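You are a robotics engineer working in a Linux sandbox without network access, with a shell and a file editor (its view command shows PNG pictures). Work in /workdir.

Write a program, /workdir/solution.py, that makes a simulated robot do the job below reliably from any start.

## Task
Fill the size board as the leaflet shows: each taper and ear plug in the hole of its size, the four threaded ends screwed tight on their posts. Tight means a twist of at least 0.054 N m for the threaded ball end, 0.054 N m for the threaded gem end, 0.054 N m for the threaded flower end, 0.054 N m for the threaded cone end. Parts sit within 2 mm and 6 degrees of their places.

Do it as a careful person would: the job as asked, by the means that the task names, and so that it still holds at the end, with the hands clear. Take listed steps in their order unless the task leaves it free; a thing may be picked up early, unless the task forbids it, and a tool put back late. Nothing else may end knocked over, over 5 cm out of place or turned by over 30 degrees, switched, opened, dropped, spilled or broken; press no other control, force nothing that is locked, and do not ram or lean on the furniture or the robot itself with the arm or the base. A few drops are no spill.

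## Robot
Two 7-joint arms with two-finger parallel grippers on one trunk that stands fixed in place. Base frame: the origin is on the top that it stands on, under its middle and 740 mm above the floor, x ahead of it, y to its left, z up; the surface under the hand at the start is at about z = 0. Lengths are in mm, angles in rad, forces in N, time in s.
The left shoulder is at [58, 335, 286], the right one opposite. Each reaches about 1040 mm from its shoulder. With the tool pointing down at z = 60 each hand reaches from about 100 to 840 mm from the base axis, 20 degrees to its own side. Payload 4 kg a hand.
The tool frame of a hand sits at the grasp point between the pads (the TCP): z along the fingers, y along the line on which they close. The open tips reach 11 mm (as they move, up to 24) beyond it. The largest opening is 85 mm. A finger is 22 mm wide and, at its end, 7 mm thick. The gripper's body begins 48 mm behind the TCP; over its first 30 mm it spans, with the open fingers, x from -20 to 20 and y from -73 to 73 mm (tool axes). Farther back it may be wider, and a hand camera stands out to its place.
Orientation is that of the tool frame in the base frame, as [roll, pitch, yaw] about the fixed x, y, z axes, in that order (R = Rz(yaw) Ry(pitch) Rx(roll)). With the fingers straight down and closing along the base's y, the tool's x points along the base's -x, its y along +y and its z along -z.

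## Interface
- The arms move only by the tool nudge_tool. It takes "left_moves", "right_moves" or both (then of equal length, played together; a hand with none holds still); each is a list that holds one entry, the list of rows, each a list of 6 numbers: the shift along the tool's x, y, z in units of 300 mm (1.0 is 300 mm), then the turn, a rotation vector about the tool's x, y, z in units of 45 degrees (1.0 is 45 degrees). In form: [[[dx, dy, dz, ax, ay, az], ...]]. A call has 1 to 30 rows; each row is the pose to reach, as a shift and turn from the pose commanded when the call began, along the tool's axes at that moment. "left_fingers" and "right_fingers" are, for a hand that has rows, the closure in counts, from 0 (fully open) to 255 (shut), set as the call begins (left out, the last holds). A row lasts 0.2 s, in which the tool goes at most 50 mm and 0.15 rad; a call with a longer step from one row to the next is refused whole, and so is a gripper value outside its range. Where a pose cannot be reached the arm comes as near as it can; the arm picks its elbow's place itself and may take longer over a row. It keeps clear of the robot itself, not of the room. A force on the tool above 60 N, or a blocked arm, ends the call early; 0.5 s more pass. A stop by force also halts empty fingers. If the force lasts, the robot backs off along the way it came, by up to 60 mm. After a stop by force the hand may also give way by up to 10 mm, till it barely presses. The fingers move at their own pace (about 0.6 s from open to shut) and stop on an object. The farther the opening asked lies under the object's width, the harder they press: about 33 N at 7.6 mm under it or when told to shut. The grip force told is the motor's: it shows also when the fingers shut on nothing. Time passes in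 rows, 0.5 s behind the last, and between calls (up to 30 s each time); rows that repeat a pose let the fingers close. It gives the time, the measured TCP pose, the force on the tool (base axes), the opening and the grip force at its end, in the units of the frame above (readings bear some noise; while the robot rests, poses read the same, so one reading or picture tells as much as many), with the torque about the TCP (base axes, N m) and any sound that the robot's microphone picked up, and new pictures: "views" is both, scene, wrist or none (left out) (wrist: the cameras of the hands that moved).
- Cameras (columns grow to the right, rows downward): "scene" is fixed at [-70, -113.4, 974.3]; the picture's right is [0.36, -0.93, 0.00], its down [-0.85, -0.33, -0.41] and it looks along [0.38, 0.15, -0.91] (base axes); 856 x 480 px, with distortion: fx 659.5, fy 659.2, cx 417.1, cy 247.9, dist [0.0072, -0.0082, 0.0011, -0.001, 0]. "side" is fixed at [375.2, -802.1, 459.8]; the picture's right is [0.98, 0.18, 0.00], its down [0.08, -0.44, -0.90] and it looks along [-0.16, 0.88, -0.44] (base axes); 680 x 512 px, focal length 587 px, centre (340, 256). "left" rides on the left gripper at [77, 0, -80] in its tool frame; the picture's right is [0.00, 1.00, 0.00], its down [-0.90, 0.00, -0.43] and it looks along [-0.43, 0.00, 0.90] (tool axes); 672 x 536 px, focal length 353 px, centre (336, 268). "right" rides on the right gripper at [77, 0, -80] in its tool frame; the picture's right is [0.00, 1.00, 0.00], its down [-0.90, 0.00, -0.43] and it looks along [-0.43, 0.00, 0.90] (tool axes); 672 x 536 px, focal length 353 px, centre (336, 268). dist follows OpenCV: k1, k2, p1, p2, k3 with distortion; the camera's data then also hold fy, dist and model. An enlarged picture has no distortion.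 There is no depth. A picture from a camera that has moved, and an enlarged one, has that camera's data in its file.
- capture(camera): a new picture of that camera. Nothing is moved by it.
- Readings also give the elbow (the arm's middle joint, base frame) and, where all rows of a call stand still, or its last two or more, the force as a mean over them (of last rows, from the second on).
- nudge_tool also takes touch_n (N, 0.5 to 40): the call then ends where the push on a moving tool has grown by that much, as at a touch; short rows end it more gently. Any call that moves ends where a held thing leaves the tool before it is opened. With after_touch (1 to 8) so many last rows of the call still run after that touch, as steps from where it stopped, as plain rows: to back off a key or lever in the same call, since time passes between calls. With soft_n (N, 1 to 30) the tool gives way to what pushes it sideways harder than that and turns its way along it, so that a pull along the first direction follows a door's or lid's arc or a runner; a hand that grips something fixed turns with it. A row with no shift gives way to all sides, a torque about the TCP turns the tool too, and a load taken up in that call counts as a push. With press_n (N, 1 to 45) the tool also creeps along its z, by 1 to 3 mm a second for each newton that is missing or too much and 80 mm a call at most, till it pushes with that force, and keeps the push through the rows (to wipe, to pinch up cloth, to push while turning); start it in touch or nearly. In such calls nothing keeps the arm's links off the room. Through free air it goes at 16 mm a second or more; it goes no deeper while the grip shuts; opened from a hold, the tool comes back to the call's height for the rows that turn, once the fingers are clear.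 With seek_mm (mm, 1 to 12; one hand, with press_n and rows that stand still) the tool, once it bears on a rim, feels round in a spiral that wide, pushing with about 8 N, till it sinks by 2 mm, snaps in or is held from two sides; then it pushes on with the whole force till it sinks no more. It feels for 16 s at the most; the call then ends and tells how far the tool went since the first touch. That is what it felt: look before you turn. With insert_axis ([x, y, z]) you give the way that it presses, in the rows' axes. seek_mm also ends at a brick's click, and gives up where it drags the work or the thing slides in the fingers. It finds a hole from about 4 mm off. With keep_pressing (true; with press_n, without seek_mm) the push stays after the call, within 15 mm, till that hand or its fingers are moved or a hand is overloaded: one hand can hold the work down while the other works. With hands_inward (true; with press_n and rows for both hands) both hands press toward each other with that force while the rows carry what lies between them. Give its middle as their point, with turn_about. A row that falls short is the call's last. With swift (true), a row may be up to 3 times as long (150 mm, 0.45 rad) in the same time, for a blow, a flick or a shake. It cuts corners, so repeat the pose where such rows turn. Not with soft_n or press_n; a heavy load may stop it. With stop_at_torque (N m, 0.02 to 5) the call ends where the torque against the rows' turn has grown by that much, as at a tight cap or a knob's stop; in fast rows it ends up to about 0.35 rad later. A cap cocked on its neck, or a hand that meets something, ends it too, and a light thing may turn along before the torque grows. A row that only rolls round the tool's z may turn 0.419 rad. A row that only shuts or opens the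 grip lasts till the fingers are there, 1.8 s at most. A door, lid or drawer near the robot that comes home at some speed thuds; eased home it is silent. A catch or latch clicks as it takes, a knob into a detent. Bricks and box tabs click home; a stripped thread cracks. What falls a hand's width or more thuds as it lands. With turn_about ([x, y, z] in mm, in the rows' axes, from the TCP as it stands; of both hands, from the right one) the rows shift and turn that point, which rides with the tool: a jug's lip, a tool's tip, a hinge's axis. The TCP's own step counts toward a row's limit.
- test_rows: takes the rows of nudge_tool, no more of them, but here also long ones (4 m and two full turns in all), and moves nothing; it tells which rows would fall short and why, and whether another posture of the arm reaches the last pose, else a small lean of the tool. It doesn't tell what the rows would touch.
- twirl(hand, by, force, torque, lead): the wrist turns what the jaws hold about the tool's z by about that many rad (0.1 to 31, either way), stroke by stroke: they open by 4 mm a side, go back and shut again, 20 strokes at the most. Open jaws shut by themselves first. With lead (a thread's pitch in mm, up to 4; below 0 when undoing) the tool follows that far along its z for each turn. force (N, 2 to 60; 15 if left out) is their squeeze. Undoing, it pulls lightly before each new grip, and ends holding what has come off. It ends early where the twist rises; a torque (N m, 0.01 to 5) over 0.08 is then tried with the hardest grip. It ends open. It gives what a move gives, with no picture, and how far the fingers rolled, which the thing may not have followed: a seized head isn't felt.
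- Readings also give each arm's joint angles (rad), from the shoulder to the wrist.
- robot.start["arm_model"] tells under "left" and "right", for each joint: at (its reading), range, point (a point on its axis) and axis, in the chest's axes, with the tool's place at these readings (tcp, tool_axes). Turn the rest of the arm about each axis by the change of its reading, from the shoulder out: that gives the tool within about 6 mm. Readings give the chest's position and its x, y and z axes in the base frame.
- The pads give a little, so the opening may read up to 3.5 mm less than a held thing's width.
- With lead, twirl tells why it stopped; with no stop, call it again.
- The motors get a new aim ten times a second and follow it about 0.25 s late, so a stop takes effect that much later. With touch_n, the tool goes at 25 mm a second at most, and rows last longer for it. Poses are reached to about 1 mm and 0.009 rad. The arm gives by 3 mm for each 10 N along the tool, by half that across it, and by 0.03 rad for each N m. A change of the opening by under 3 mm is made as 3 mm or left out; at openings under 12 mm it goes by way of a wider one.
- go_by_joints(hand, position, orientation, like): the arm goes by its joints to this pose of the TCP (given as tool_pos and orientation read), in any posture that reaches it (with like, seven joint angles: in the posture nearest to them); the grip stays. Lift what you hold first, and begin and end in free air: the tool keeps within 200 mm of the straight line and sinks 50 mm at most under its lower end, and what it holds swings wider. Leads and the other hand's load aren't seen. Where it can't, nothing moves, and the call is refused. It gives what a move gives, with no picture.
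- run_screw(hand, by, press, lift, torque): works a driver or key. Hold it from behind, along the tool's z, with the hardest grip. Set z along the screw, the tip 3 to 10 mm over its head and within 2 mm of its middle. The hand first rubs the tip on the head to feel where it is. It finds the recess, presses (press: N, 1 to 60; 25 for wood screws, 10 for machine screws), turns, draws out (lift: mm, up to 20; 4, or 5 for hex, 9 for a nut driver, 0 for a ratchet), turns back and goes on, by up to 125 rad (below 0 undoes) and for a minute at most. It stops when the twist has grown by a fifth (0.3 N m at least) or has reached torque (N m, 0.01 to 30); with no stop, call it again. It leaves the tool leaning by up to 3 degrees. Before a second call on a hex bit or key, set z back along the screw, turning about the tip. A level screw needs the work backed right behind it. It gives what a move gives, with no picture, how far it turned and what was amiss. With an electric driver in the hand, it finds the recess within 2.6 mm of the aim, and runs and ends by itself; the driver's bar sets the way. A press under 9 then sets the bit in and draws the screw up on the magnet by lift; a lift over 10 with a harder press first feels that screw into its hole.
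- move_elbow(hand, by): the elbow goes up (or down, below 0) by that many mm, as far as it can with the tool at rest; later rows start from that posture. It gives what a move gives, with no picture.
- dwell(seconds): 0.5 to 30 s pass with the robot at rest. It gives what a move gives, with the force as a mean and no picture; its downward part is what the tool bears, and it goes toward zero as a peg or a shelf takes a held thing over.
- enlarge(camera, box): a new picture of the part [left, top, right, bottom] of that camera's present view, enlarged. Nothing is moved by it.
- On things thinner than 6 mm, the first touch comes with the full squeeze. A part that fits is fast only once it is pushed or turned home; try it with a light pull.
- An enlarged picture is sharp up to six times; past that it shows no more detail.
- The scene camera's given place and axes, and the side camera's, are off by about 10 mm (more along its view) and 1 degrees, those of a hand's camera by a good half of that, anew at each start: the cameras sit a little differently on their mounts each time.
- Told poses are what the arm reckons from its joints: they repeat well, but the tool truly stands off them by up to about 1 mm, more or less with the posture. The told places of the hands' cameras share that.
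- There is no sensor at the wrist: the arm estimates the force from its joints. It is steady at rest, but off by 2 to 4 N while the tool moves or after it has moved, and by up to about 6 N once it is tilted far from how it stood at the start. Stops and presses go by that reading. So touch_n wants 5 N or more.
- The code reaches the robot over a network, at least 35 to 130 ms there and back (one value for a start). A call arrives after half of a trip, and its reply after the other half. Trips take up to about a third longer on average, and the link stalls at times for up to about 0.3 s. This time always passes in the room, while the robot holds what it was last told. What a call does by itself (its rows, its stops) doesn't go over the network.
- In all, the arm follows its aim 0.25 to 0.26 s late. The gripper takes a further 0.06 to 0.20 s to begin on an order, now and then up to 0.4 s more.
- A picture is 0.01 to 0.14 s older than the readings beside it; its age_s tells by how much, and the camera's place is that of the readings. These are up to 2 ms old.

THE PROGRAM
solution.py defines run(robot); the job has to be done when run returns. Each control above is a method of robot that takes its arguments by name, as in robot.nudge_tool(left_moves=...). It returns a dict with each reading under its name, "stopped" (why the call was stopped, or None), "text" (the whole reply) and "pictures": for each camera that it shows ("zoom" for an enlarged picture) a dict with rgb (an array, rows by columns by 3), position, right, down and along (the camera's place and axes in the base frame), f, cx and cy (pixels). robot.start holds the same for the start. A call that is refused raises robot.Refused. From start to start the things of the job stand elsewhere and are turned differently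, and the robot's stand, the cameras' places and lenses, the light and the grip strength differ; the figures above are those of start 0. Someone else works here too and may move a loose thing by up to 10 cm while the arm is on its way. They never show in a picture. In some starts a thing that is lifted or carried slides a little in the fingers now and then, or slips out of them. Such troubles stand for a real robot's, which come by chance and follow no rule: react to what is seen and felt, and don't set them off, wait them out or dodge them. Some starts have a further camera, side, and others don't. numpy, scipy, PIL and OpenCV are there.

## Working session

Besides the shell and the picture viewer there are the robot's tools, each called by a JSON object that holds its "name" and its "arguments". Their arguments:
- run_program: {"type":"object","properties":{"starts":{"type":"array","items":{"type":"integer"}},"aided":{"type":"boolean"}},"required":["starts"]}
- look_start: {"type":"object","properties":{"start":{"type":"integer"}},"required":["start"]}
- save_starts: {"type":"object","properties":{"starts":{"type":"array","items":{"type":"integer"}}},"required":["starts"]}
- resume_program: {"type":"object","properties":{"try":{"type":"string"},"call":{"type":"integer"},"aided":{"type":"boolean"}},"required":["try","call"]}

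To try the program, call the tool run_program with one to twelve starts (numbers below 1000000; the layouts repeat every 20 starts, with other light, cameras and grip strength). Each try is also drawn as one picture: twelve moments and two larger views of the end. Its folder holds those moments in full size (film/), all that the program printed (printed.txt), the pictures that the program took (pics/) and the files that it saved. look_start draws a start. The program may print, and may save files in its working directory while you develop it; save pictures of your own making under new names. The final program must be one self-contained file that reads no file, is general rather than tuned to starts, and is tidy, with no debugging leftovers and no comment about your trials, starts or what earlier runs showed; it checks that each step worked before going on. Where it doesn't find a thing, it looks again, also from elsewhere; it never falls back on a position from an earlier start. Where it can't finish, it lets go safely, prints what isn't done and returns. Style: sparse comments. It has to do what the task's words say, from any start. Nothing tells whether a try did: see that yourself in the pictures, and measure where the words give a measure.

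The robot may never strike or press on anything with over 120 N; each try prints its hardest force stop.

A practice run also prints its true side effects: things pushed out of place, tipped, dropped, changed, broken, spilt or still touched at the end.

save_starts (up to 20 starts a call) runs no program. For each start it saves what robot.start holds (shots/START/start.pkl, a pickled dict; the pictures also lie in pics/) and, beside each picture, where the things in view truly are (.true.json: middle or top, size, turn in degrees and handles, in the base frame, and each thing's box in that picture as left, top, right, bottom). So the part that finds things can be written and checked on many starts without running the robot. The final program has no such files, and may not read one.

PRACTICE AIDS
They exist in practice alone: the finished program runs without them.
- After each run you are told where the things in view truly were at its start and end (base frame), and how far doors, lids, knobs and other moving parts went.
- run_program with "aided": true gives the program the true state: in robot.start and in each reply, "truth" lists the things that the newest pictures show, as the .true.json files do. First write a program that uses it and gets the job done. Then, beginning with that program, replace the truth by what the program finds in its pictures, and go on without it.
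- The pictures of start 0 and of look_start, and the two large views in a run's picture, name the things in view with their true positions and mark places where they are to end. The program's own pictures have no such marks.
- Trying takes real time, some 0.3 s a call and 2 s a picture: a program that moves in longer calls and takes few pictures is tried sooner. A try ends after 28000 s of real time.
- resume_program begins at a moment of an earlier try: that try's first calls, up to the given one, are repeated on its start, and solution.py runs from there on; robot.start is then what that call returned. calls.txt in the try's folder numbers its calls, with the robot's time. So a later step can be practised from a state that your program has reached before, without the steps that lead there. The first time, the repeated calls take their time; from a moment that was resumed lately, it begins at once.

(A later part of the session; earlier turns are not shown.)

```bash
cd /workdir; cat src/10_base.py src/20_arm.py
```

```text
"""Fills the size board: the tapers, then the ear plugs, then the threaded ends. Units: mm, rad, N."""
import contextlib
import copy
import functools
import itertools
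from collections import namedtuple

import cv2
import numpy as np
from scipy.ndimage import map_coordinates
from scipy.optimize import least_squares, linear_sum_assignment
from scipy.sparse.csgraph import dijkstra
from scipy.spatial.transform import Rotation

HANDS = ("left", "right")
EX, EY, EZ = np.eye(3)
DOWN = np.diag([-1.0, 1.0, -1.0])
DEG = np.pi / 180


class Setback(Exception):
    """A step didn't work; it may be tried again."""


# ---------------------------------------------------------------- geometry

def norm(v):
    return np.linalg.norm(v, axis=-1)


def unit(v):
    return v / np.maximum(norm(v), 1e-9)[..., None]


def turn(axis, angle):
    k = np.cross(np.eye(3), axis)
    angle = np.asarray(angle, float)[..., None, None]
    return np.eye(3) + np.sin(angle) * k + (1 - np.cos(angle)) * (k @ k)


def from_rotvec(v):
    return Rotation.from_rotvec(v).as_matrix()


def to_rotvec(frame):
    return Rotation.from_matrix(frame).as_rotvec()


def angle_between(a, b):
    return float(np.arccos(np.clip(a @ b, -1, 1)))


def frame_along(axis):
    x = unit(np.cross(EX if abs(axis[0]) < 0.9 else EY, axis))
    return np.stack([x, np.cross(axis, x), axis], -1)


def circle(count):
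    a = np.arange(count) * 2 * np.pi / count
    return np.stack([np.cos(a), np.sin(a), 0 * a], -1)


class Pose(namedtuple("Pose", "p R")):
    """A position and a frame, or arrays of them."""

    def __matmul__(self, other):
        return Pose(self.p + np.einsum("...ij,...j->...i", self.R, other.p), self.R @ other.R)

    def inverse(self):
        return Pose(-np.einsum("...ji,...j->...i", self.R, self.p), np.swapaxes(self.R, -1, -2))

    def apply(self, points):
        origin = self.p if self.p.ndim == 1 else self.p[..., None, :]
        return np.asarray(points, float) @ np.swapaxes(self.R, -1, -2) + origin

    def shifted(self, by):
        return Pose(self.p + by, self.R)

    def pick(self, index):
        return Pose(self.p[index], self.R[index])

    @property
    def axis(self):
        return self.R[..., 2]


def flat_pose(x, y, yaw, z=0.0):
    return Pose(np.array([x, y, z], float), turn(EZ, yaw))


ORIGIN = flat_pose(0, 0, 0)
Solid = namedtuple("Solid", "pose half round")


def box(pose, low, high):
    low, high = np.array(low, float), np.array(high, float)
    return Solid(Pose(pose.apply((low + high) / 2), pose.R), np.abs(high - low) / 2, False)


def cylinder(a, b, radius):
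    a, b = np.array(a, float), np.array(b, float)
    return Solid(Pose((a + b) / 2, frame_along(unit(b - a))), np.array([radius, radius, norm(b - a) / 2]), True)


def clearance(solids, points, radii=0.0, enough=60.0):
    """Gap between each sphere and the nearest solid, up to enough."""
    flat = points.reshape(-1, 3).astype(np.float32)
    gap = np.full(len(flat), np.inf, np.float32)
    reach = enough + np.max(radii)
    low, high = flat.min(0) - reach, flat.max(0) + reach
    for pose, half, is_round in solids:
        extent = np.abs(pose.R) @ half
        if np.any(pose.p + extent < low) or np.any(pose.p - extent > high):
            continue
        x, y, z = np.abs(pose.R.T.astype(np.float32) @ (flat - pose.p.astype(np.float32)).T)
        sides = [np.sqrt(x * x + y * y) - half[0]] if is_round else [x - half[0], y - half[1]]
        sides = np.array(sides + [z - half[2]], np.float32)
        gap = np.minimum(gap, np.sqrt((np.maximum(sides, 0) ** 2).sum(0)) + np.minimum(sides.max(0), 0))
    return np.minimum(gap.reshape(points.shape[:-1]) - radii, enough)
# ---------------------------------------------------------------- the robot's body

MAST = [cylinder([0, 0, 0], [0, 0, 42], 51), cylinder([0, 0, 40], [0, 0, 90], 42),
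        box(ORIGIN, [-112, -27, 86], [68, 27, 106]), cylinder([-3, 0, 105], [-220, 0, 1000], 19)]
BEHIND_MAST = box(Pose(np.array([-3.0, 0, 105]), turn(EY, -0.24)), [-900, -1, -300], [0, 1, 900])  # no arm reaches round it
PAD_HALF_WIDTH, WIDEST = 11.0, 85.1
TALLEST = 97.0  # nothing loose on the table stands higher
SWIVELS = np.array([0, 0.25, -0.25, 0.5, -0.5, 0.8, -0.8, 1.1, -1.1])
JOINT_WEIGHTS = np.array([1.0, 1.5, 1.0, 1.5, 0.6, 0.9, 0.35])


def tip_reach(width):
    """How far the fingertips stand out beyond the TCP at this opening."""
    return np.sqrt(57.15 ** 2 - (width / 2 - 4.8) ** 2) - 32.75


@functools.lru_cache(64)
def hand_spheres(width):
    """Rows of x, y, z, radius in the tool frame. The radii include a margin."""
    y, tip = width / 2, tip_reach(width)
    half = [(x, y + t, tip, 0.6) for x in (0, 11) for t in (0, 7)]
    half += [(x, y + 3.5, tip - d, 4.3) for x in (2.5, 7.5) for d in (4, 11, 19, 28)]
    half += [(3, y + 9, tip - d, 6) for d in (12, 22)]
    half += [(5, y + 8, tip - 40, 12), (11, (y + 20) / 2, (tip - 120) / 2, 12)]
    half += [(5, (y + 26) * (1 - t) + 60 * t, (tip - 50) * (1 - t) - 70 * t, 14) for t in (0, 0.33, 0.66, 1)]
    half += [(0, 14, -68, 22), (0, 27, -88, 22), (19, 19, -119, 19)]
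    spheres = {(sx * a, sy * b, c, r) for a, b, c, r in half for sx in (1, -1) for sy in (1, -1)}
    spheres |= {(-47, b, c, 16) for b in (-8, 8) for c in (-95, -112)}
    spheres |= {(80, 0, -103, 27), (50, 0, -122, 14)}
    spheres |= {(a, b, -158, 20) for a in (42, 68) for b in (-30, 0, 30)}
    spheres |= {(0, 0, -c, 47) for c in (145, 180, 215, 250, 280)}
    return np.array(sorted(spheres))


def euler_zyz(frame, sign):
    return (np.arctan2(sign * frame[..., 1, 2], sign * frame[..., 0, 2]),
            np.arccos(np.clip(frame[..., 2, 2], -1, 1)) * sign,
            np.arctan2(sign * frame[..., 2, 1], -sign * frame[..., 2, 0]))


class Chain:
    """Kinematics of one arm, from the model that the robot tells."""

    def __init__(self, start, hand):
        model = start["arm_model"][hand]
        chest = Pose(np.array(start["chest position"]), np.array(start["chest axes"]).T)
        self.limits = np.array(model["range"])
        self.points = chest.apply(model["point"])
        self.axes = unit(np.array(model["axis"]) @ chest.R.T)
        self.tool = chest @ Pose(np.array(model["tcp"]), np.array(model["tool_axes"]).T)
        self.tool, self.points, self.axes = self.forward(-np.array(model["at"]))
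        self.signs = np.sign(self.axes[np.arange(7), [2, 1, 2, 1, 2, 1, 2]])
        heights = self.points[:, 2]
        self.upper, self.fore = heights[3] - heights[1], heights[5] - heights[3]
        self.wrist = self.tool.p[2] - heights[5]
        self.shoulder = np.r_[self.points[0, :2], heights[1]]
        self.column = cylinder(self.shoulder * [1, 1, 0], self.shoulder + 45 * EZ, 48)

    def forward(self, q):
        frame, shift = np.eye(3), np.zeros(q.shape[:-1] + (3,))
        points, axes = [], []
        for i in range(7):
            points.append(frame @ self.points[i] + shift)
            axes.append(frame @ self.axes[i] + 0 * shift)
            frame = frame @ turn(self.axes[i], q[..., i])
            shift = points[-1] - frame @ self.points[i]
        return Pose(shift, frame) @ self.tool, np.stack(points, -2), np.stack(axes, -2)

    def _ideal_inverse(self, p, frame, swivel, flips):
        to_wrist = p - self.wrist * frame[..., 2] - self.shoulder
        u = unit(to_wrist)
        cosine = (norm(to_wrist) ** 2 - self.upper ** 2 - self.fore ** 2) / (2 * self.upper * self.fore)
        bend = np.arccos(np.clip(cosine, -1, 1))
        lift = np.arctan2(self.fore * np.sin(bend), self.upper + self.fore * np.cos(bend))[..., None]
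        level = unit(np.cross(EZ, u))
        v = np.cos(swivel)[..., None] * np.cross(u, level) + np.sin(swivel)[..., None] * level
        z, y = np.cos(lift) * u + np.sin(lift) * v, np.cross(v, u)
        upper = np.stack([np.cross(y, z), y, z], -1)
        wrist = np.swapaxes(upper @ turn(EY, bend), -1, -2) @ frame @ self.tool.R.T
        angles = np.broadcast_arrays(*euler_zyz(upper, flips[0]), bend, *euler_zyz(wrist, flips[1]))
        return np.stack(angles, -1) * self.signs

    def inverse(self, pose, swivel, flips):
        """Joint angles for an elbow swivel and flips of shoulder and wrist, and their margin to the limits."""
        aim = pose.p
        for _ in range(3):
            q = self._ideal_inverse(aim, pose.R, swivel, flips)
            miss = pose.p - self.forward(q)[0].p
            aim = aim + miss
        return q, np.where(norm(miss) < 2, self.margin(q), -1.0)

    def margin(self, q):
        return np.minimum(q - self.limits[:, 0], self.limits[:, 1] - q).min(-1)

    def follow(self, q, pose):
        """The joint angles that the arm comes to when it moves on from q to a pose nearby."""
        for _ in range(5):
            tool, points, axes = self.forward(q)
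            twist = to_rotvec((pose.R @ np.swapaxes(tool.R, -1, -2)).reshape(-1, 3, 3)).reshape(tool.p.shape)
            error = np.concatenate([pose.p - tool.p, 300 * twist], -1)
            jacobian = np.concatenate([np.cross(axes, tool.p[..., None, :] - points), 300 * axes], -1)
            damped = np.swapaxes(jacobian, -1, -2) @ jacobian + 50 * np.eye(6)
            q = q + (jacobian @ np.linalg.solve(damped, error[..., None]))[..., 0]
        return q, np.where(norm(error) < 2, self.margin(q), -1.0)

    def link_spheres(self, q):
        """Spheres along the upper arm and forearm."""
        points = self.forward(q)[1]
        t = np.linspace(0, 1, 7)[1:, None]
        upper = points[..., 1:2, :] * (1 - t[1:]) + points[..., 3:4, :] * t[1:]
        fore = points[..., 3:4, :] * (1 - t) + points[..., 5:6, :] * t
        return np.concatenate([upper, fore], -2), np.array([68.0] * 4 + [75] + [62] * 6)

    def link_solids(self, q):
        tool, points, _ = self.forward(q)
        ends = [points[1], points[3], points[5], tool.apply([0, 0, -100])]
        solids = [cylinder(a - 45 * unit(b - a), b + 45 * unit(b - a), 55) for a, b in zip(ends, ends[1:])]
        return solids + [box(tool, [-60, -75, -170], [100, 75, 25]), self.column]


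class Arm:
    """One arm with its gripper and camera: plans and makes its moves."""

    def __init__(self, rig, hand):
        self.rig, self.hand = rig, hand
        self.chain = Chain(rig.reading, hand)
        self.aim = self.pose
        self.load = np.zeros((0, 4))
        self.camera = Camera(rig.reading["pictures"][hand], self.pose)
        self.home = None

    def read(self, name):
        return np.array(self.rig.reading[f"{self.hand}_{name}"], float)

    @property
    def pose(self):
        return Pose(self.read("tool_pos"), Rotation.from_euler("xyz", self.read("orientation")).as_matrix())

    @property
    def q(self):
        return self.read("joint angles")

    @property
    def width(self):
        return float(self.read("gripper_width"))

    @property
    def other(self):
        return self.rig.arms[HANDS[1 - HANDS.index(self.hand)]]

    def eyes(self, poses):
        return poses.p + poses.R @ self.camera.mount.p

    def own_solids(self, other_q=None):
        return MAST + self.other.chain.link_solids(self.other.q if other_q is None else other_q)

    def hand_gap(self, poses, solids, spheres, enough=60.0):
        return clearance(solids + [self.chain.column], poses.apply(spheres[:, :3]), spheres[:, 3], enough).min(-1)

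    def link_gap(self, q, solids):
        points, radii = self.chain.link_spheres(q)
        fore = clearance([self.chain.column], points[..., -4:, :], radii[-4:]).min(-1)
        return np.minimum(clearance(solids + [BEHIND_MAST], points, radii).min(-1), fore)

    def postures(self, poses, solids, near, then=None):
        """The best posture for each pose, with its cost (inf if none); then lists poses to go on to."""
        count = len(poses.p)
        swivel, *flips = (a.ravel() for a in np.meshgrid(SWIVELS, [1, -1], [1, -1]))
        q, margin = self.chain.inverse(poses.pick(np.s_[:, None]), swivel, flips)
        rows, columns = np.nonzero(margin > 0.04)
        best, cost = np.zeros((count, 7)), np.full(count, np.inf)
        if not len(rows):
            return best, cost
        q, margin = q[rows, columns], margin[rows, columns]
        gap = self.link_gap(q, solids)
        for pose in then or []:
            later, later_margin = self.chain.follow(q, pose.pick(rows))
            margin, gap = np.minimum(margin, later_margin), np.minimum(gap, self.link_gap(later, solids))
        price = (0.25 * np.abs(q - near) @ JOINT_WEIGHTS + 0.5 * swivel[columns] ** 2
                 + 4 * np.maximum(0.3 - margin, 0) + 0.03 * np.maximum(40 - gap, 0)
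                 + 2 * np.maximum(0.25 - np.abs(q[:, 5]), 0) + 0.3 * np.maximum(np.abs(q[:, [2, 4]]) - 1.5, 0).sum(1))
        price[(margin < 0.04) | (gap < 0)] = np.inf
        order = np.argsort(-price)
        best[rows[order]], cost[rows[order]] = q[order], price[order]
        return best, cost

    def _gap(self, q, solids, spheres):
        return np.minimum(self.hand_gap(self.chain.forward(q)[0], solids, spheres, 30), self.link_gap(q, solids) + 18)

    def _stops(self, start, goal):
        """Postures that a way round may lead through: off both ends, and over the line between them."""
        ends = self.chain.forward(np.array([start, goal]))[0]
        share, rise, ahead = (a.reshape(-1, 1) for a in np.meshgrid((0.25, 0.5, 0.75), (140, 190), (0, 100)))
        q = start + (goal - start) * share
        places = (ends.p[0] + (ends.p[1] - ends.p[0]) * share) * [1, 1, 0] + rise * EZ + ahead * EX
        for end, p, frame in zip((start, goal), *ends):
            shifts = [up * EZ for up in (30, 70, 130, 220)] + [[80, 0, 80], [160, 0, 100], -70 * frame[:, 2]]
            q, places = np.vstack([q, [end] * len(shifts)]), np.vstack([places, p + shifts])
        stops, margin = self.chain.follow(q, Pose(places, self.chain.forward(q)[0].R))
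        return np.vstack([stops[margin > 0.03]] + ([self.home.q] if self.home else []))

    def _scattered(self, start, goal, rng):
        stops = start + (goal - start) * rng.uniform(0, 1, (200, 1)) + rng.normal(0, rng.uniform(0.05, 0.5, (200, 1)), (200, 7))
        return stops[(self.chain.margin(stops) > 0.05) & (self.chain.forward(stops)[0].p[:, 2] > 130)]

    def route(self, goal, solids, cruise, attempt):
        """Postures to go through, by straight lines in joint space; None if there is no way."""
        start = self.q
        spheres = np.vstack([hand_spheres(self.width), self.load])
        ends = np.array([start, goal])
        end_poses, end_gaps = self.chain.forward(ends)[0], self._gap(ends, solids, spheres)

        def lowest(poses):
            return (poses.apply(spheres[:, :3])[..., 2] - spheres[:, 3]).min(-1)

        def free(a, b):
            q = np.linspace(a, b, int(np.abs(b - a) @ JOINT_WEIGHTS / 0.035) + 3)
            poses = self.chain.forward(q)[0]
            away = poses.p[:, None] - end_poses.p
            climb = np.minimum((lowest(end_poses) - 4 + norm(away[..., :2])).min(1), cruise)
            needed = np.minimum((end_gaps - 2 + 0.1 * norm(away)).min(1), 12)
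            return np.all(lowest(poses) >= climb) and np.all(self._gap(q, solids, spheres) >= needed)

        if attempt == 0 and free(start, goal):
            return [goal]
        stops = self._stops(start, goal)
        if attempt:
            stops = np.vstack([stops, self._scattered(start, goal, np.random.default_rng(attempt))])
        nodes = np.vstack([ends, stops[self._gap(stops, solids, spheres) > 12][:70]])
        lengths = np.abs(nodes[:, None] - nodes) @ JOINT_WEIGHTS + 0.3
        if len(self.load):  # what is carried stays low
            lengths += np.maximum(self.chain.forward(nodes)[0].p[:, 2] - 170, 0) / 100
        lengths[0, 1] = lengths[1, 0] = 0
        checked = set()
        for _ in range(500):
            before = dijkstra(lengths, indices=1, return_predecessors=True)[1]
            if before[0] < 0:
                break
            path = [0]
            while path[-1] != 1:
                path.append(before[path[-1]])
            for a, b in zip(path, path[1:]):
                if (a, b) not in checked and not free(nodes[a], nodes[b]):
                    lengths[a, b] = lengths[b, a] = 0
                    break
                checked.add((a, b))
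            else:
                return list(nodes[path[1:]])
        return None

    def travel(self, goal, pose, solids):
        """Goes to the pose, in the posture goal; on the way it keeps above all loose things if it can."""
        solids = solids + self.own_solids()
        for attempt in range(4):
            stops = self.route(goal, solids, TALLEST if attempt < 2 else 0, attempt)
            try:
                for stop in stops or []:
                    pieces = int(np.abs(stop - self.q)[:6].max() / 1.0) + 1
                    for q in np.linspace(self.q, stop, pieces + 1)[1:]:
                        self._go(q, pose if np.allclose(q, goal) else self.chain.forward(q)[0])
                if stops:
                    return
            except self.rig.robot.Refused as error: #D
                print("REFUSED", str(error)[:200]) #D
            except self.rig.robot.Refused:
                continue
        raise Setback(f"the {self.hand} arm found no way")

    def _go(self, q, pose):
        orientation = Rotation.from_matrix(pose.R).as_euler("xyz")
        reply = self.rig.call("go_by_joints", hand=self.hand, position=pose.p.tolist(),
                              orientation=orientation.tolist(), like=q.tolist())
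        self.aim = self.pose if reply["stopped"] else pose
        if reply["stopped"]:
            raise Setback(reply["stopped"])

    def nudge(self, rows, **options):
        return self.rig.call("nudge_tool", **{f"{self.hand}_moves": [np.asarray(rows, float).tolist()]}, **options)

    def slide(self, pose, step=12.0, **options):
        """Moves in a straight line. Returns why it stopped short, or None."""
        shift = self.aim.inverse() @ pose
        twist = to_rotvec(shift.R)
        count = min(int(max(norm(shift.p) / step, norm(twist) / 0.1)) + 1, 29)
        shares = np.r_[np.arange(1, count + 1) / count, 1][:, None]
        stopped = self.nudge(shares * np.r_[shift.p / 300, twist / (45 * DEG)], **options)["stopped"]
        miss = norm(self.pose.p - pose.p)
        self.aim = self.pose if stopped or miss > 1.5 else pose
        return stopped or ("the arm fell short" if miss > 5 + norm(shift.p) / 8 else None)

    def press(self, force, rows=4, **options):
        reply = self.nudge(np.zeros((rows, 6)), press_n=force, **options)
        self.aim = self.pose
        return reply

    def fingers(self, width):
        counts = int(np.clip(round((WIDEST - width) * 3), 0, 255))
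        self.nudge(np.zeros((3, 6)), **{f"{self.hand}_fingers": counts})
        if norm(self.pose.p - self.aim.p) > 1.2:
            self.aim = self.pose

    def look(self, point=None, field=None):
        """A picture: the whole view, or so many mm of it round a point."""
        if self.rig.moving:
            self.rig.call("dwell", seconds=0.5)
        if point is None:
            return View(self, self.rig.robot.capture(camera=self.hand)["pictures"][self.hand])
        part = self.camera.box_around(self.pose.inverse().apply(point), field)
        return View(self, self.rig.robot.enlarge(camera=self.hand, box=part)["pictures"]["zoom"])


class Rig:
    """The robot with its latest readings."""

    def __init__(self, robot):
        self.robot, self.reading, self.moving = robot, robot.start, False
        self.arms = {hand: Arm(self, hand) for hand in HANDS}

    def call(self, name, **arguments):
        self.reading = getattr(self.robot, name)(**arguments)
        self.moving = name != "dwell"
        r = self.reading #D
        h = arguments.get("hand") or ("left" if "left_moves" in arguments else "right" if "right_moves" in arguments else getattr(self, "h", "left")); self.h = h #D
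        rest = [l for l in r["text"].split("\n") if not l.startswith(("left_", "right_", "chest", "clock", "left joint", "right joint", "hardest", "stops so"))] #D
        opts = {k: v for k, v in arguments.items() if not isinstance(v, list) and k != "hand"} #D
        with open("log.txt", "a") as f: print(round(r["clock"], 1), name, h, opts, r[h + "_tool_pos"], r[h + "_orientation"], "F", r[h + "_contact_force"], "w", r[h + "_gripper_width"], " | ".join(rest)[:300], file=f) #D
        return self.reading
```

```bash
cd /workdir; cat src/30_parts.py src/70_plan.py
```

```text
# ---------------------------------------------------------------- the board and its parts

BOARD_HALF_WIDTH = 112.0
BOARD_STEPS = [(-75, 75, 14), (-30, 75, 20), (26, 75, 28)]  # from x, to x, top; x runs from the posts to the tapers
HOLE_FLOOR, POST_TOP, STUD_TOP, POST_RADIUS = 14.0, 26.0, 32.0, 6.0
RACK = (47, 70, 16)  # half sides, top
SUNK = {16: 4, 20: HOLE_FLOOR, 28: HOLE_FLOOR}  # the levels that have holes, with the holes' floors
PAD = (80, 80, 9)
LEAFLET = (210, 193, 265)  # half width, depth, height


Colour = namedtuple("Colour", "hue spread saturation")  # degrees; the saturation from which it counts
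BLACK = Colour(None, None, None)


class Part:
    """A round part. Its frame lies in the middle of its foot, z along its axis.

    pieces: convex profiles from the foot up, as (height, radius); painted: which of them have the part's colour.
    waist: the heights between which the pads can bear on it. rests: the tilts at which it can rest, in degrees.
    seat: where its foot belongs, in the board's frame; rim: the height at which it meets its hole or stud.
    tips: how far above the foot the fingertips hold it upright. ragged: how far its head departs from a circle.
    """

    def __init__(self, name, family, colour, pieces, waist, rests, seat, rim, tips, painted=(0, 1), ragged=0.0):
        self.name, self.family, self.colour, self.painted = name, family, colour, painted
        self.pieces, self.ragged = [np.array(piece, float) for piece in pieces], ragged
        self.waist, self.rests, self.tips = waist, np.array(rests) * DEG, tips
        self.seat, self.rim = np.array(seat, float), rim
        self.profile = np.vstack(self.pieces)
        self.height, self.radius = self.profile.max(0)
        self.clouds = [(circle(48) * piece[:, 1, None, None] + EZ * piece[:, :1, None]).reshape(-1, 3)
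                       for piece in self.pieces]
        self.cloud, self.middle = np.vstack(self.clouds), self.height / 2 * EZ
        self.pose, self.floor, self.done = None, 0.0, False
        self.tries, self.failures = 0, []

    @property
    def centre(self):
        return self.pose.apply(self.middle)

    @property
    def tilt(self):
        return angle_between(self.pose.axis, EZ)

    @property
    def lies(self):
        return 25 * DEG < self.tilt < 170 * DEG

    @property
    def sunk(self):
        """How deep it stands in a hole."""
        return max(self.floor - self.pose.p[2], 0)

    def resembles(self, other):
        a, b = self.colour, other.colour
        return BLACK not in (a, b) and abs((a.hue - b.hue + 180) % 360 - 180) < a.spread + b.spread + 2

    def sag(self, tilt):
        """How far the lowest point lies under the middle of the foot at this tilt."""
        tilt = np.asarray(tilt)[..., None]
        return (self.profile[:, 1] * np.abs(np.sin(tilt)) - self.profile[:, 0] * np.cos(tilt)).max(-1)

    def resting(self, place, tilt, heading):
        """The pose with the middle over place, lying on the level of place."""
        frame = turn(EZ, heading) @ turn(EY, tilt)
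        return Pose(place - (frame @ self.middle) * [1, 1, 0] + self.sag(tilt) * EZ, frame)

    def solids(self, pose):
        return [cylinder(*pose.apply(np.outer(piece[[0, -1], 0], EZ)), piece[:, 1].max()) for piece in self.pieces]

    def spheres(self):
        heights = np.linspace(self.radius / 2, self.height - self.radius / 2, int(self.height / 8) + 2)
        return np.c_[np.outer(heights, EZ), np.full(len(heights), self.radius + 1)]


def make_taper(size, height, colour, y):
    r = size / 2 - 0.1
    pieces = [[(0, r - 1), (1, r), (height / 2, r)],
              [(height / 2, r), (height - 1.5, 0.165 * size), (height, 0.08 * size)]]
    return Part(f"{size} mm taper", "taper", colour, pieces, (8, height / 2), [0, 90], (51, y, HOLE_FLOOR), 28, 21)


def make_plug(size, colour, y):
    r = size / 2 - 0.1
    pieces = [[(0, r - 1), (1, r), (14.8, r)],
              [(14.8, r), (17.3, r + 1.1), (17.9, r + 1.1), (19.2, 0.75 * r), (20, 0.3 * r)]]
    return Part(f"{size} mm ear plug", "plug", colour, pieces, (17.3, 17.9), [0, 86, 180], (4, y, HOLE_FLOOR), 20, 10)


def make_end(name, colour, head, waist, rests, y, **looks):
    pieces = [[(0, 6.6), (0.5, 7.05), (head[0][0][0], 7.05)], *head]
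    return Part(f"threaded {name} end", "end", colour, pieces, waist, rests, (-55, y, POST_TOP), STUD_TOP, 2, **looks)


def leaflet_parts():
    """The parts in the leaflet's order, with the colours that it gives them."""
    sizes, rows = (12, 14, 16, 18, 20), (84, 42, 0, -42, -84)
    tapers = [Colour(42, 9, 0.66), Colour(346, 22, 0.52), Colour(277, 24, 0.5), Colour(215, 15, 0.55), Colour(164, 17, 0.55)]
    plugs = [Colour(5, 13, 0.55), Colour(23, 9, 0.66), Colour(140, 20, 0.38), Colour(42, 9, 0.6), Colour(225, 17, 0.42)]
    ball = [[(14.5 + 7.5 * np.sin(a), 7.5 * np.cos(a)) for a in np.linspace(-47, 85, 9) * DEG]]
    gem = [[(8.7, 7.7), (11.8, 7.7), (16, 4.8)]]
    flower = [[(8, 8.6), (12, 8.6)], [(12, 3.0), (13, 2.7), (13.9, 1.6), (14.3, 0.3)]]
    cone = [[(9, 6.7), (21.7, 1.2)]]
    return ([make_taper(*a) for a in zip(sizes, (65, 68.3, 71.5, 74.8, 78), tapers, rows)]
            + [make_plug(*a) for a in zip(sizes, plugs, rows)]
            + [make_end("ball", Colour(39, 9, 0.52), ball, (14, 15), [0, 88], 75),
               make_end("gem", Colour(269, 20, 0.28), gem, (8.7, 11.8), [0, 86, 125, 180], 25, painted=[1], ragged=0.3),
               make_end("flower", Colour(340, 20, 0.25), flower, (8.5, 11.5), [0, 74, 162], -25, painted=[1], ragged=1.6),
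               make_end("cone", BLACK, cone, (0.5, 9), [0, 89, 114], -75)])
# ---------------------------------------------------------------- choosing a grasp and where to put the part

YAWS = turn(EZ, np.arange(0, 360, 15) * DEG)
HOVER = 100.0
LONGEST_DROP = 4.0  # where the fingertips meet the table first, the part is let go this far above it at most
GOALS = {"board": 0, "standing": 10, "lying": 20, "aside": 28}  # how a part is put down, and the price of that

# hold: the tool in the part's frame; pitch: the part's tilt when it is put down; back: the length of the approach;
# width: the part's between the fingers.
Grasp = namedtuple("Grasp", "price goal hold pitch back width")
Move = namedtuple("Move", "cost arm q pose")
Plan = namedtuple("Plan", "cost grasp opening pick put")


def release_width(grasp):
    return min(grasp.width + (9 if grasp.goal == "board" else 18), WIDEST)


def hold_pose(part, angle, tips):
    """The tool, turned from the part's axis by angle about its y, with the middle of the fingertips at tips."""
    frame = turn(EY, angle) @ DOWN
    return Pose(tips - tip_reach(2 * part.radius) * frame[..., 2], frame)


def pad_depth(points, width):
    """How far inside the pads' outline points of the tool frame lie."""
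    behind = tip_reach(width) - points[..., 2]
    return np.min([PAD_HALF_WIDTH - np.abs(points[..., 0]), behind, 25 - behind], 0)


def grip_price(depth):
    return np.where(depth > 1.8, 0.8 * np.maximum(4.5 - depth, 0) - 0.02 * depth, np.inf)


def slope_price(slope):
    return np.where(slope < 56 * DEG, 0.01 * slope / DEG + 0.06 * np.maximum(slope / DEG - 35, 0), np.inf)


def square_grasps(part):
    """Ways to hold the part in the plane of its axis, each with what it can be put down as."""
    pitch, sunk = (part.tilt, 0) if part.tilt > 25 * DEG else (0, part.sunk)
    low, high = part.waist if part.tilt < 140 * DEG else (1, part.pieces[0][-1, 0] - 3)
    angle, x, z = (a.ravel() for a in np.meshgrid(np.arange(-55, 56, 5) * DEG - pitch, np.arange(-12, 13, 1.5),
                                                  np.arange(low - 16, high + 10)))
    angle, x, z = np.r_[0, angle], np.r_[0, x], np.r_[max(part.tips, sunk + 1.5), z]
    holds, width = hold_pose(part, angle, np.c_[x, 0 * x, z]), 2 * part.radius
    depth = pad_depth(holds.inverse().apply(np.outer(np.linspace(low, high, 9), EZ)), width).max(1)
    inside = tip_reach(width) - holds.inverse().apply(part.cloud[::24])[..., 2].min(1)
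    corners = holds.apply([[side * PAD_HALF_WIDTH, 0, tip_reach(width)] for side in (1, -1)])

    def strain(pitch, least, price):
        """What speaks against the part being on the ground at this pitch, as the fingertips come close to it."""
        gap = (corners @ turn(EY, pitch)[2]).min(-1) + part.sag(pitch)
        return np.where(gap > least, price * np.maximum(1.5 - gap, 0), np.inf) + slope_price(np.arccos(np.cos(angle + pitch)))

    grip = np.where(inside < 62, grip_price(depth), np.inf) + strain(pitch, sunk + 0.4, 0.8)
    spacing = max(part.height / 9, 3.5) if pitch else 6
    found = [(0, "board", 0, 0)] * bool(pitch == 0 and depth[0] > 1.8)
    safe = min(0.63 * np.arctan(part.profile[0, 1] / (0.48 * part.height)), 21 * DEG)
    leans = np.linspace(-safe, safe, 7)  # let go at such a lean, it drops on to its foot
    for goal, puts, extras in (("standing", leans, 0.05 * np.abs(leans) / DEG),
                               ("lying", part.rests[1] * np.array([1, -1]), [0, 0])):
        prices = np.array([grip + strain(put, -LONGEST_DROP, 0.45) + extra for put, extra in zip(puts, extras)])
        price, kept = prices.min(0), {}
        for k in np.argsort(price)[:np.isfinite(price).sum()]:
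            others = kept.setdefault(angle[k], [])
            if len(others) < (5 if pitch else 3) and all(norm(holds.p[k] - p) > spacing for p in others):
                others.append(holds.p[k])
                found.append((price[k], goal, k, puts[prices[:, k].argmin()]))
    return [Grasp(price, goal, holds.pick(k), put, inside[k] + 25, width) for price, goal, k, put in found]


def rough_grasps(part):
    """Ways to take a lying part by its ends, askew or wherever there is room, only to get it out of a tight spot."""
    lying, is_long = part.resting(np.zeros(3), part.tilt, 0), part.family == "taper"
    aims = [(yaw, 0.5) for yaw in ([90] if is_long or not part.lies else range(0, 180, 15))]
    aims += [(0, share) for share in np.arange(0.05, 0.9, 0.1) if is_long]
    for (yaw, share), slope, offset in itertools.product(aims, (0, 20, -20, 40, -40), (0, 4, -4, 8, -8)):
        frame, point = turn(EZ, yaw * DEG) @ turn(EY, slope * DEG) @ DOWN, share * part.height * EZ
        across = lying.apply(part.cloud) @ frame[:, 1]
        tips = lying.apply(point) + frame @ [offset, across.min() + np.ptp(across) / 2, 5]
        lowest = 1.5 + PAD_HALF_WIDTH * abs(np.sin(slope * DEG))
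        tips += frame[:, 2] * max(lowest - tips[2], 0) / frame[2, 2]
        width = 2 * np.interp(max(point[2] - 15, 1), *part.profile.T) if is_long and yaw == 0 else np.ptp(across)
        hold = lying.inverse() @ Pose(tips - tip_reach(width) * frame[:, 2], frame)
        price = grip_price(pad_depth(hold.inverse().apply(point), width)) + slope_price(abs(slope) * DEG)
        if np.isfinite(price):
            price += 2 * abs(np.sin(2 * yaw * DEG)) + 4 * abs(share - 0.4)
            yield Grasp(float(price), "aside", hold, part.tilt, 50, width)


def grasps(part):
    """All ways to take the part, cheapest first. A kind that has failed is dearer; after many tries they are varied."""
    found = square_grasps(part) + (list(rough_grasps(part)) if part.tilt > 25 * DEG else [])
    failed = [goal for goal, _ in part.failures]
    whims = np.random.default_rng(part.tries).uniform(0, max(part.tries - 3, 0), len(found))
    return sorted((g._replace(price=g.price + GOALS[g.goal] + 4 * failed.count(g.goal) + whim * (g.goal != "board"))
                   for g, whim in zip(found, whims)), key=lambda g: g.price)


def yielding(solid, part):
    """The solid, less as much of its margin as the part is seen to lie in."""
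    if part.pose is None or part.sunk > 2:
        return solid
    depth = np.clip(-clearance([solid], part.pose.apply(part.cloud)).min(), 0, 9)
    return solid._replace(half=solid.half - [depth, depth, 0])


def way_gap(arm, poses, shifts, spheres, solids, floor):
    """The hand's least gap to what stands above the floor, in these poses moved by shifts; below 0 if it hits the floor."""
    centres = poses.apply(spheres[:, :3])
    higher = [s for s in solids if s.pose.p[2] + np.abs(s.pose.R[2]) @ s.half > floor + 1]
    way = Pose(poses.p + np.array([np.broadcast_to(shift, poses.p.shape) for shift in shifts]), poses.R)
    gap = arm.hand_gap(way, higher, spheres, 15).min(0)
    return np.where((centres[..., 2] - spheres[:, 3]).min(-1) > floor - 0.3, gap, -1.0)


def gap_price(gap):
    return np.where(gap > 0.3, 0.25 * np.maximum(6 - gap, 0) + 0.05 * (15 - gap), np.inf)


def sight_gap(eyes, target, solids):
    """How clear of the solids the lines of sight to a target run, up to 15 mm."""
    lines = target + np.linspace(0.15, 1, 14)[:, None] * (eyes - target)[:, None]
    return clearance(solids, lines, 0, 15).min(1)


def cheapest(arm, poses, price, solids, then=()):
    """The best move to one of these poses, from which the arm can go on to the poses in then."""
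    order = np.argsort(price)[:90]
    q, cost = arm.postures(poses.pick(order), solids, arm.q, [later.pick(order) for later in then])
    best = np.argmin(cost + price[order])
    return Move(cost[best] + price[order[best]], arm, q[best], poses.pick(order[best]))


class Planner:
    """Plans the next transfer of a part: to its seat if it can be, else to a free spot from which it is easier."""

    def __init__(self, room, arms, part):
        self.room, self.arms, self.part = room, arms, part
        self.solids = {arm: [yielding(solid, part) for solid in room.solids(part) + arm.own_solids(arm.other.home.q)]
                       for arm in arms}
        upright = Grasp(0, "board", hold_pose(part, 0, part.tips * EZ), 0, 0, 2 * part.radius)
        self.finishers = [arm for arm in arms if np.isfinite(self.to_board(arm, upright).cost)]
        self.spots, self.spot_prices = self.free_spots(arms[0].pose.p if part.pose is None else part.centre)

    def to_board(self, arm, grasp):
        part, board = self.part, self.room.board
        poses = board @ Pose(np.tile(part.seat, (len(YAWS), 1)), YAWS) @ grasp.hold
        shifts, spheres = np.outer([0, 8, 20, 40, 70], EZ), hand_spheres(release_width(grasp))
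        price = gap_price(way_gap(arm, poses, shifts, spheres, self.solids[arm], part.seat[2]))
        price += 0.1 * (15 - sight_gap(arm.eyes(poses) + 20 * EZ, board.apply(part.seat + 15 * EZ), self.room.part_solids(part)))
        if part.colour == BLACK:
            price += 1.5 * (1 + YAWS[:, 0, 0])  # seen against the table, not against the board's black front
        return cheapest(arm, poses.shifted((HOVER - part.seat[2]) * EZ), price, self.solids[arm], [poses])

    def free_spots(self, near):
        """The best places on the bare table from which the part could go on to the board, with their prices."""
        room, arms = self.room, self.finishers or self.arms
        x, y = (a.ravel() for a in np.meshgrid(np.arange(130, 520, 30.0), np.arange(-480, 480, 30.0)))
        spots, solids = np.c_[x, y, 0 * x], self.solids[arms[0]][1:] + [arms[0].chain.column]
        gap, headroom = clearance(solids, spots + 3 * EZ, 0, 110), clearance(solids, spots + 200 * EZ, 0, 240)
        awkward = np.min([np.abs(norm(spots[:, :2] - arm.chain.shoulder[:2]) - 460) for arm in arms], 0)
        price = ((110 - gap) / 30 + (240 - headroom) / 50 + np.maximum(awkward - 100, 0) / 25
                 + np.maximum(room.right + 200 - y, 0) / 50 + np.abs(norm(spots - near) - 100) / 300)
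        price[(gap < 40) | (awkward > 190) | ~room.wood[map_cell(spots.T)]] = np.inf
        best = np.argsort(price)[:50]
        return spots[best], price[best]

    def wrist_price(self, arm, wrists):
        """What speaks against the wrist having to be at these places."""
        stretch = np.abs(norm(wrists[:, :2] - arm.chain.shoulder[:2]) - 470)
        return stretch / 200 + np.maximum(stretch - 120, 0) / 30 + (130 - clearance(self.solids[arm], wrists, 0, 130)) / 30

    def to_table(self, arm, grasp):
        spots, price = (np.repeat(a, len(YAWS[::2]), 0) for a in (self.spots, self.spot_prices))
        frames = np.resize(YAWS[::2], (len(spots), 3, 3)) @ turn(EY, grasp.pitch)
        hand = hand_spheres(grasp.width)
        rise = max(self.part.sag(grasp.pitch), (hand[:, 3] - grasp.hold.apply(hand[:, :3]) @ turn(EY, grasp.pitch)[2]).max())
        poses = Pose(spots + rise * EZ, frames) @ grasp.hold
        price = price + self.wrist_price(arm, poses.p - 300 * poses.axis)
        if grasp.goal != "standing":  # to stand it up, a hand has to lean over its head
            wrists = spots + 200 * (frames[..., 2] * [1, 1, 0] + 1.1 * EZ)
            price += np.min([self.wrist_price(next_arm, wrists) for next_arm in self.finishers or self.arms], 0)
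        best = np.argsort(price)[:120]
        poses, away = poses.pick(best), -grasp.back * poses.axis[best]
        gap = way_gap(arm, poses, [0, away / 2, away, 30 * EZ], hand_spheres(release_width(grasp)), self.solids[arm], 0)
        return cheapest(arm, poses.shifted(30 * EZ), price[best] + gap_price(gap), self.solids[arm], [poses, poses.shifted(away)])

    def put(self, arm, grasp):
        return self.to_board(arm, grasp) if grasp.goal == "board" else self.to_table(arm, grasp)

    def picks(self, grasp, opening):
        """The best moves to where the approach to this grasp begins, for each arm and side of the camera."""
        part = self.part
        heading = np.arctan2(part.pose.axis[1], part.pose.axis[0])
        frames = turn(EZ, heading) @ turn(EY, part.tilt) @ (YAWS[:1] if part.lies else YAWS)
        for flip in (0, np.pi) if part.lies or grasp.goal != "board" else (0,):
            held = grasp._replace(hold=grasp.hold @ flat_pose(0, 0, flip))
            poses = Pose(np.tile(part.pose.p, (len(frames), 1)), frames) @ held.hold
            away = -grasp.back * poses.axis
            shifts = [away * share for share in (0, 0.12, 0.3, 0.6, 1)] + [(part.sunk + 10) * EZ]
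            tried = sum(6 * np.exp(-norm((poses.R - frame).reshape(-1, 9)) / 0.8) for _, frame in part.failures)
            for arm in self.finishers if grasp.goal == "board" else self.arms:
                price = gap_price(way_gap(arm, poses, shifts, hand_spheres(opening), self.solids[arm], part.floor))
                if np.isfinite(price).any():
                    starts = poses.shifted(away)
                    price += tried + 0.5 * np.maximum(10 - sight_gap(arm.eyes(starts), part.centre, self.solids[arm][1:]), 0)
                    pick = cheapest(arm, starts, price, self.solids[arm], [poses])
                    yield Plan(grasp.price + pick.cost + 8 / (opening - grasp.width), held, opening, pick, None)

    def plan(self):
        plans = []
        for grasp in grasps(self.part):
            bound = min([plan.cost for plan in plans], default=np.inf)
            if grasp.price > bound - 2 - len(plans):
                break
            options = [plan for margin in (14, 7) for plan in self.picks(grasp, min(grasp.width + margin, WIDEST))]
            for plan in sorted((plan for plan in options if plan.cost < bound), key=lambda plan: plan.cost):
                put = self.put(plan.pick.arm, plan.grasp)
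                if np.isfinite(put.cost):
                    plans.append(plan._replace(cost=plan.cost + put.cost, put=put))
                    break
        if not plans:
            raise Setback(f"no grasp gets at the {self.part.name}")
        return min(plans, key=lambda plan: plan.cost)
```

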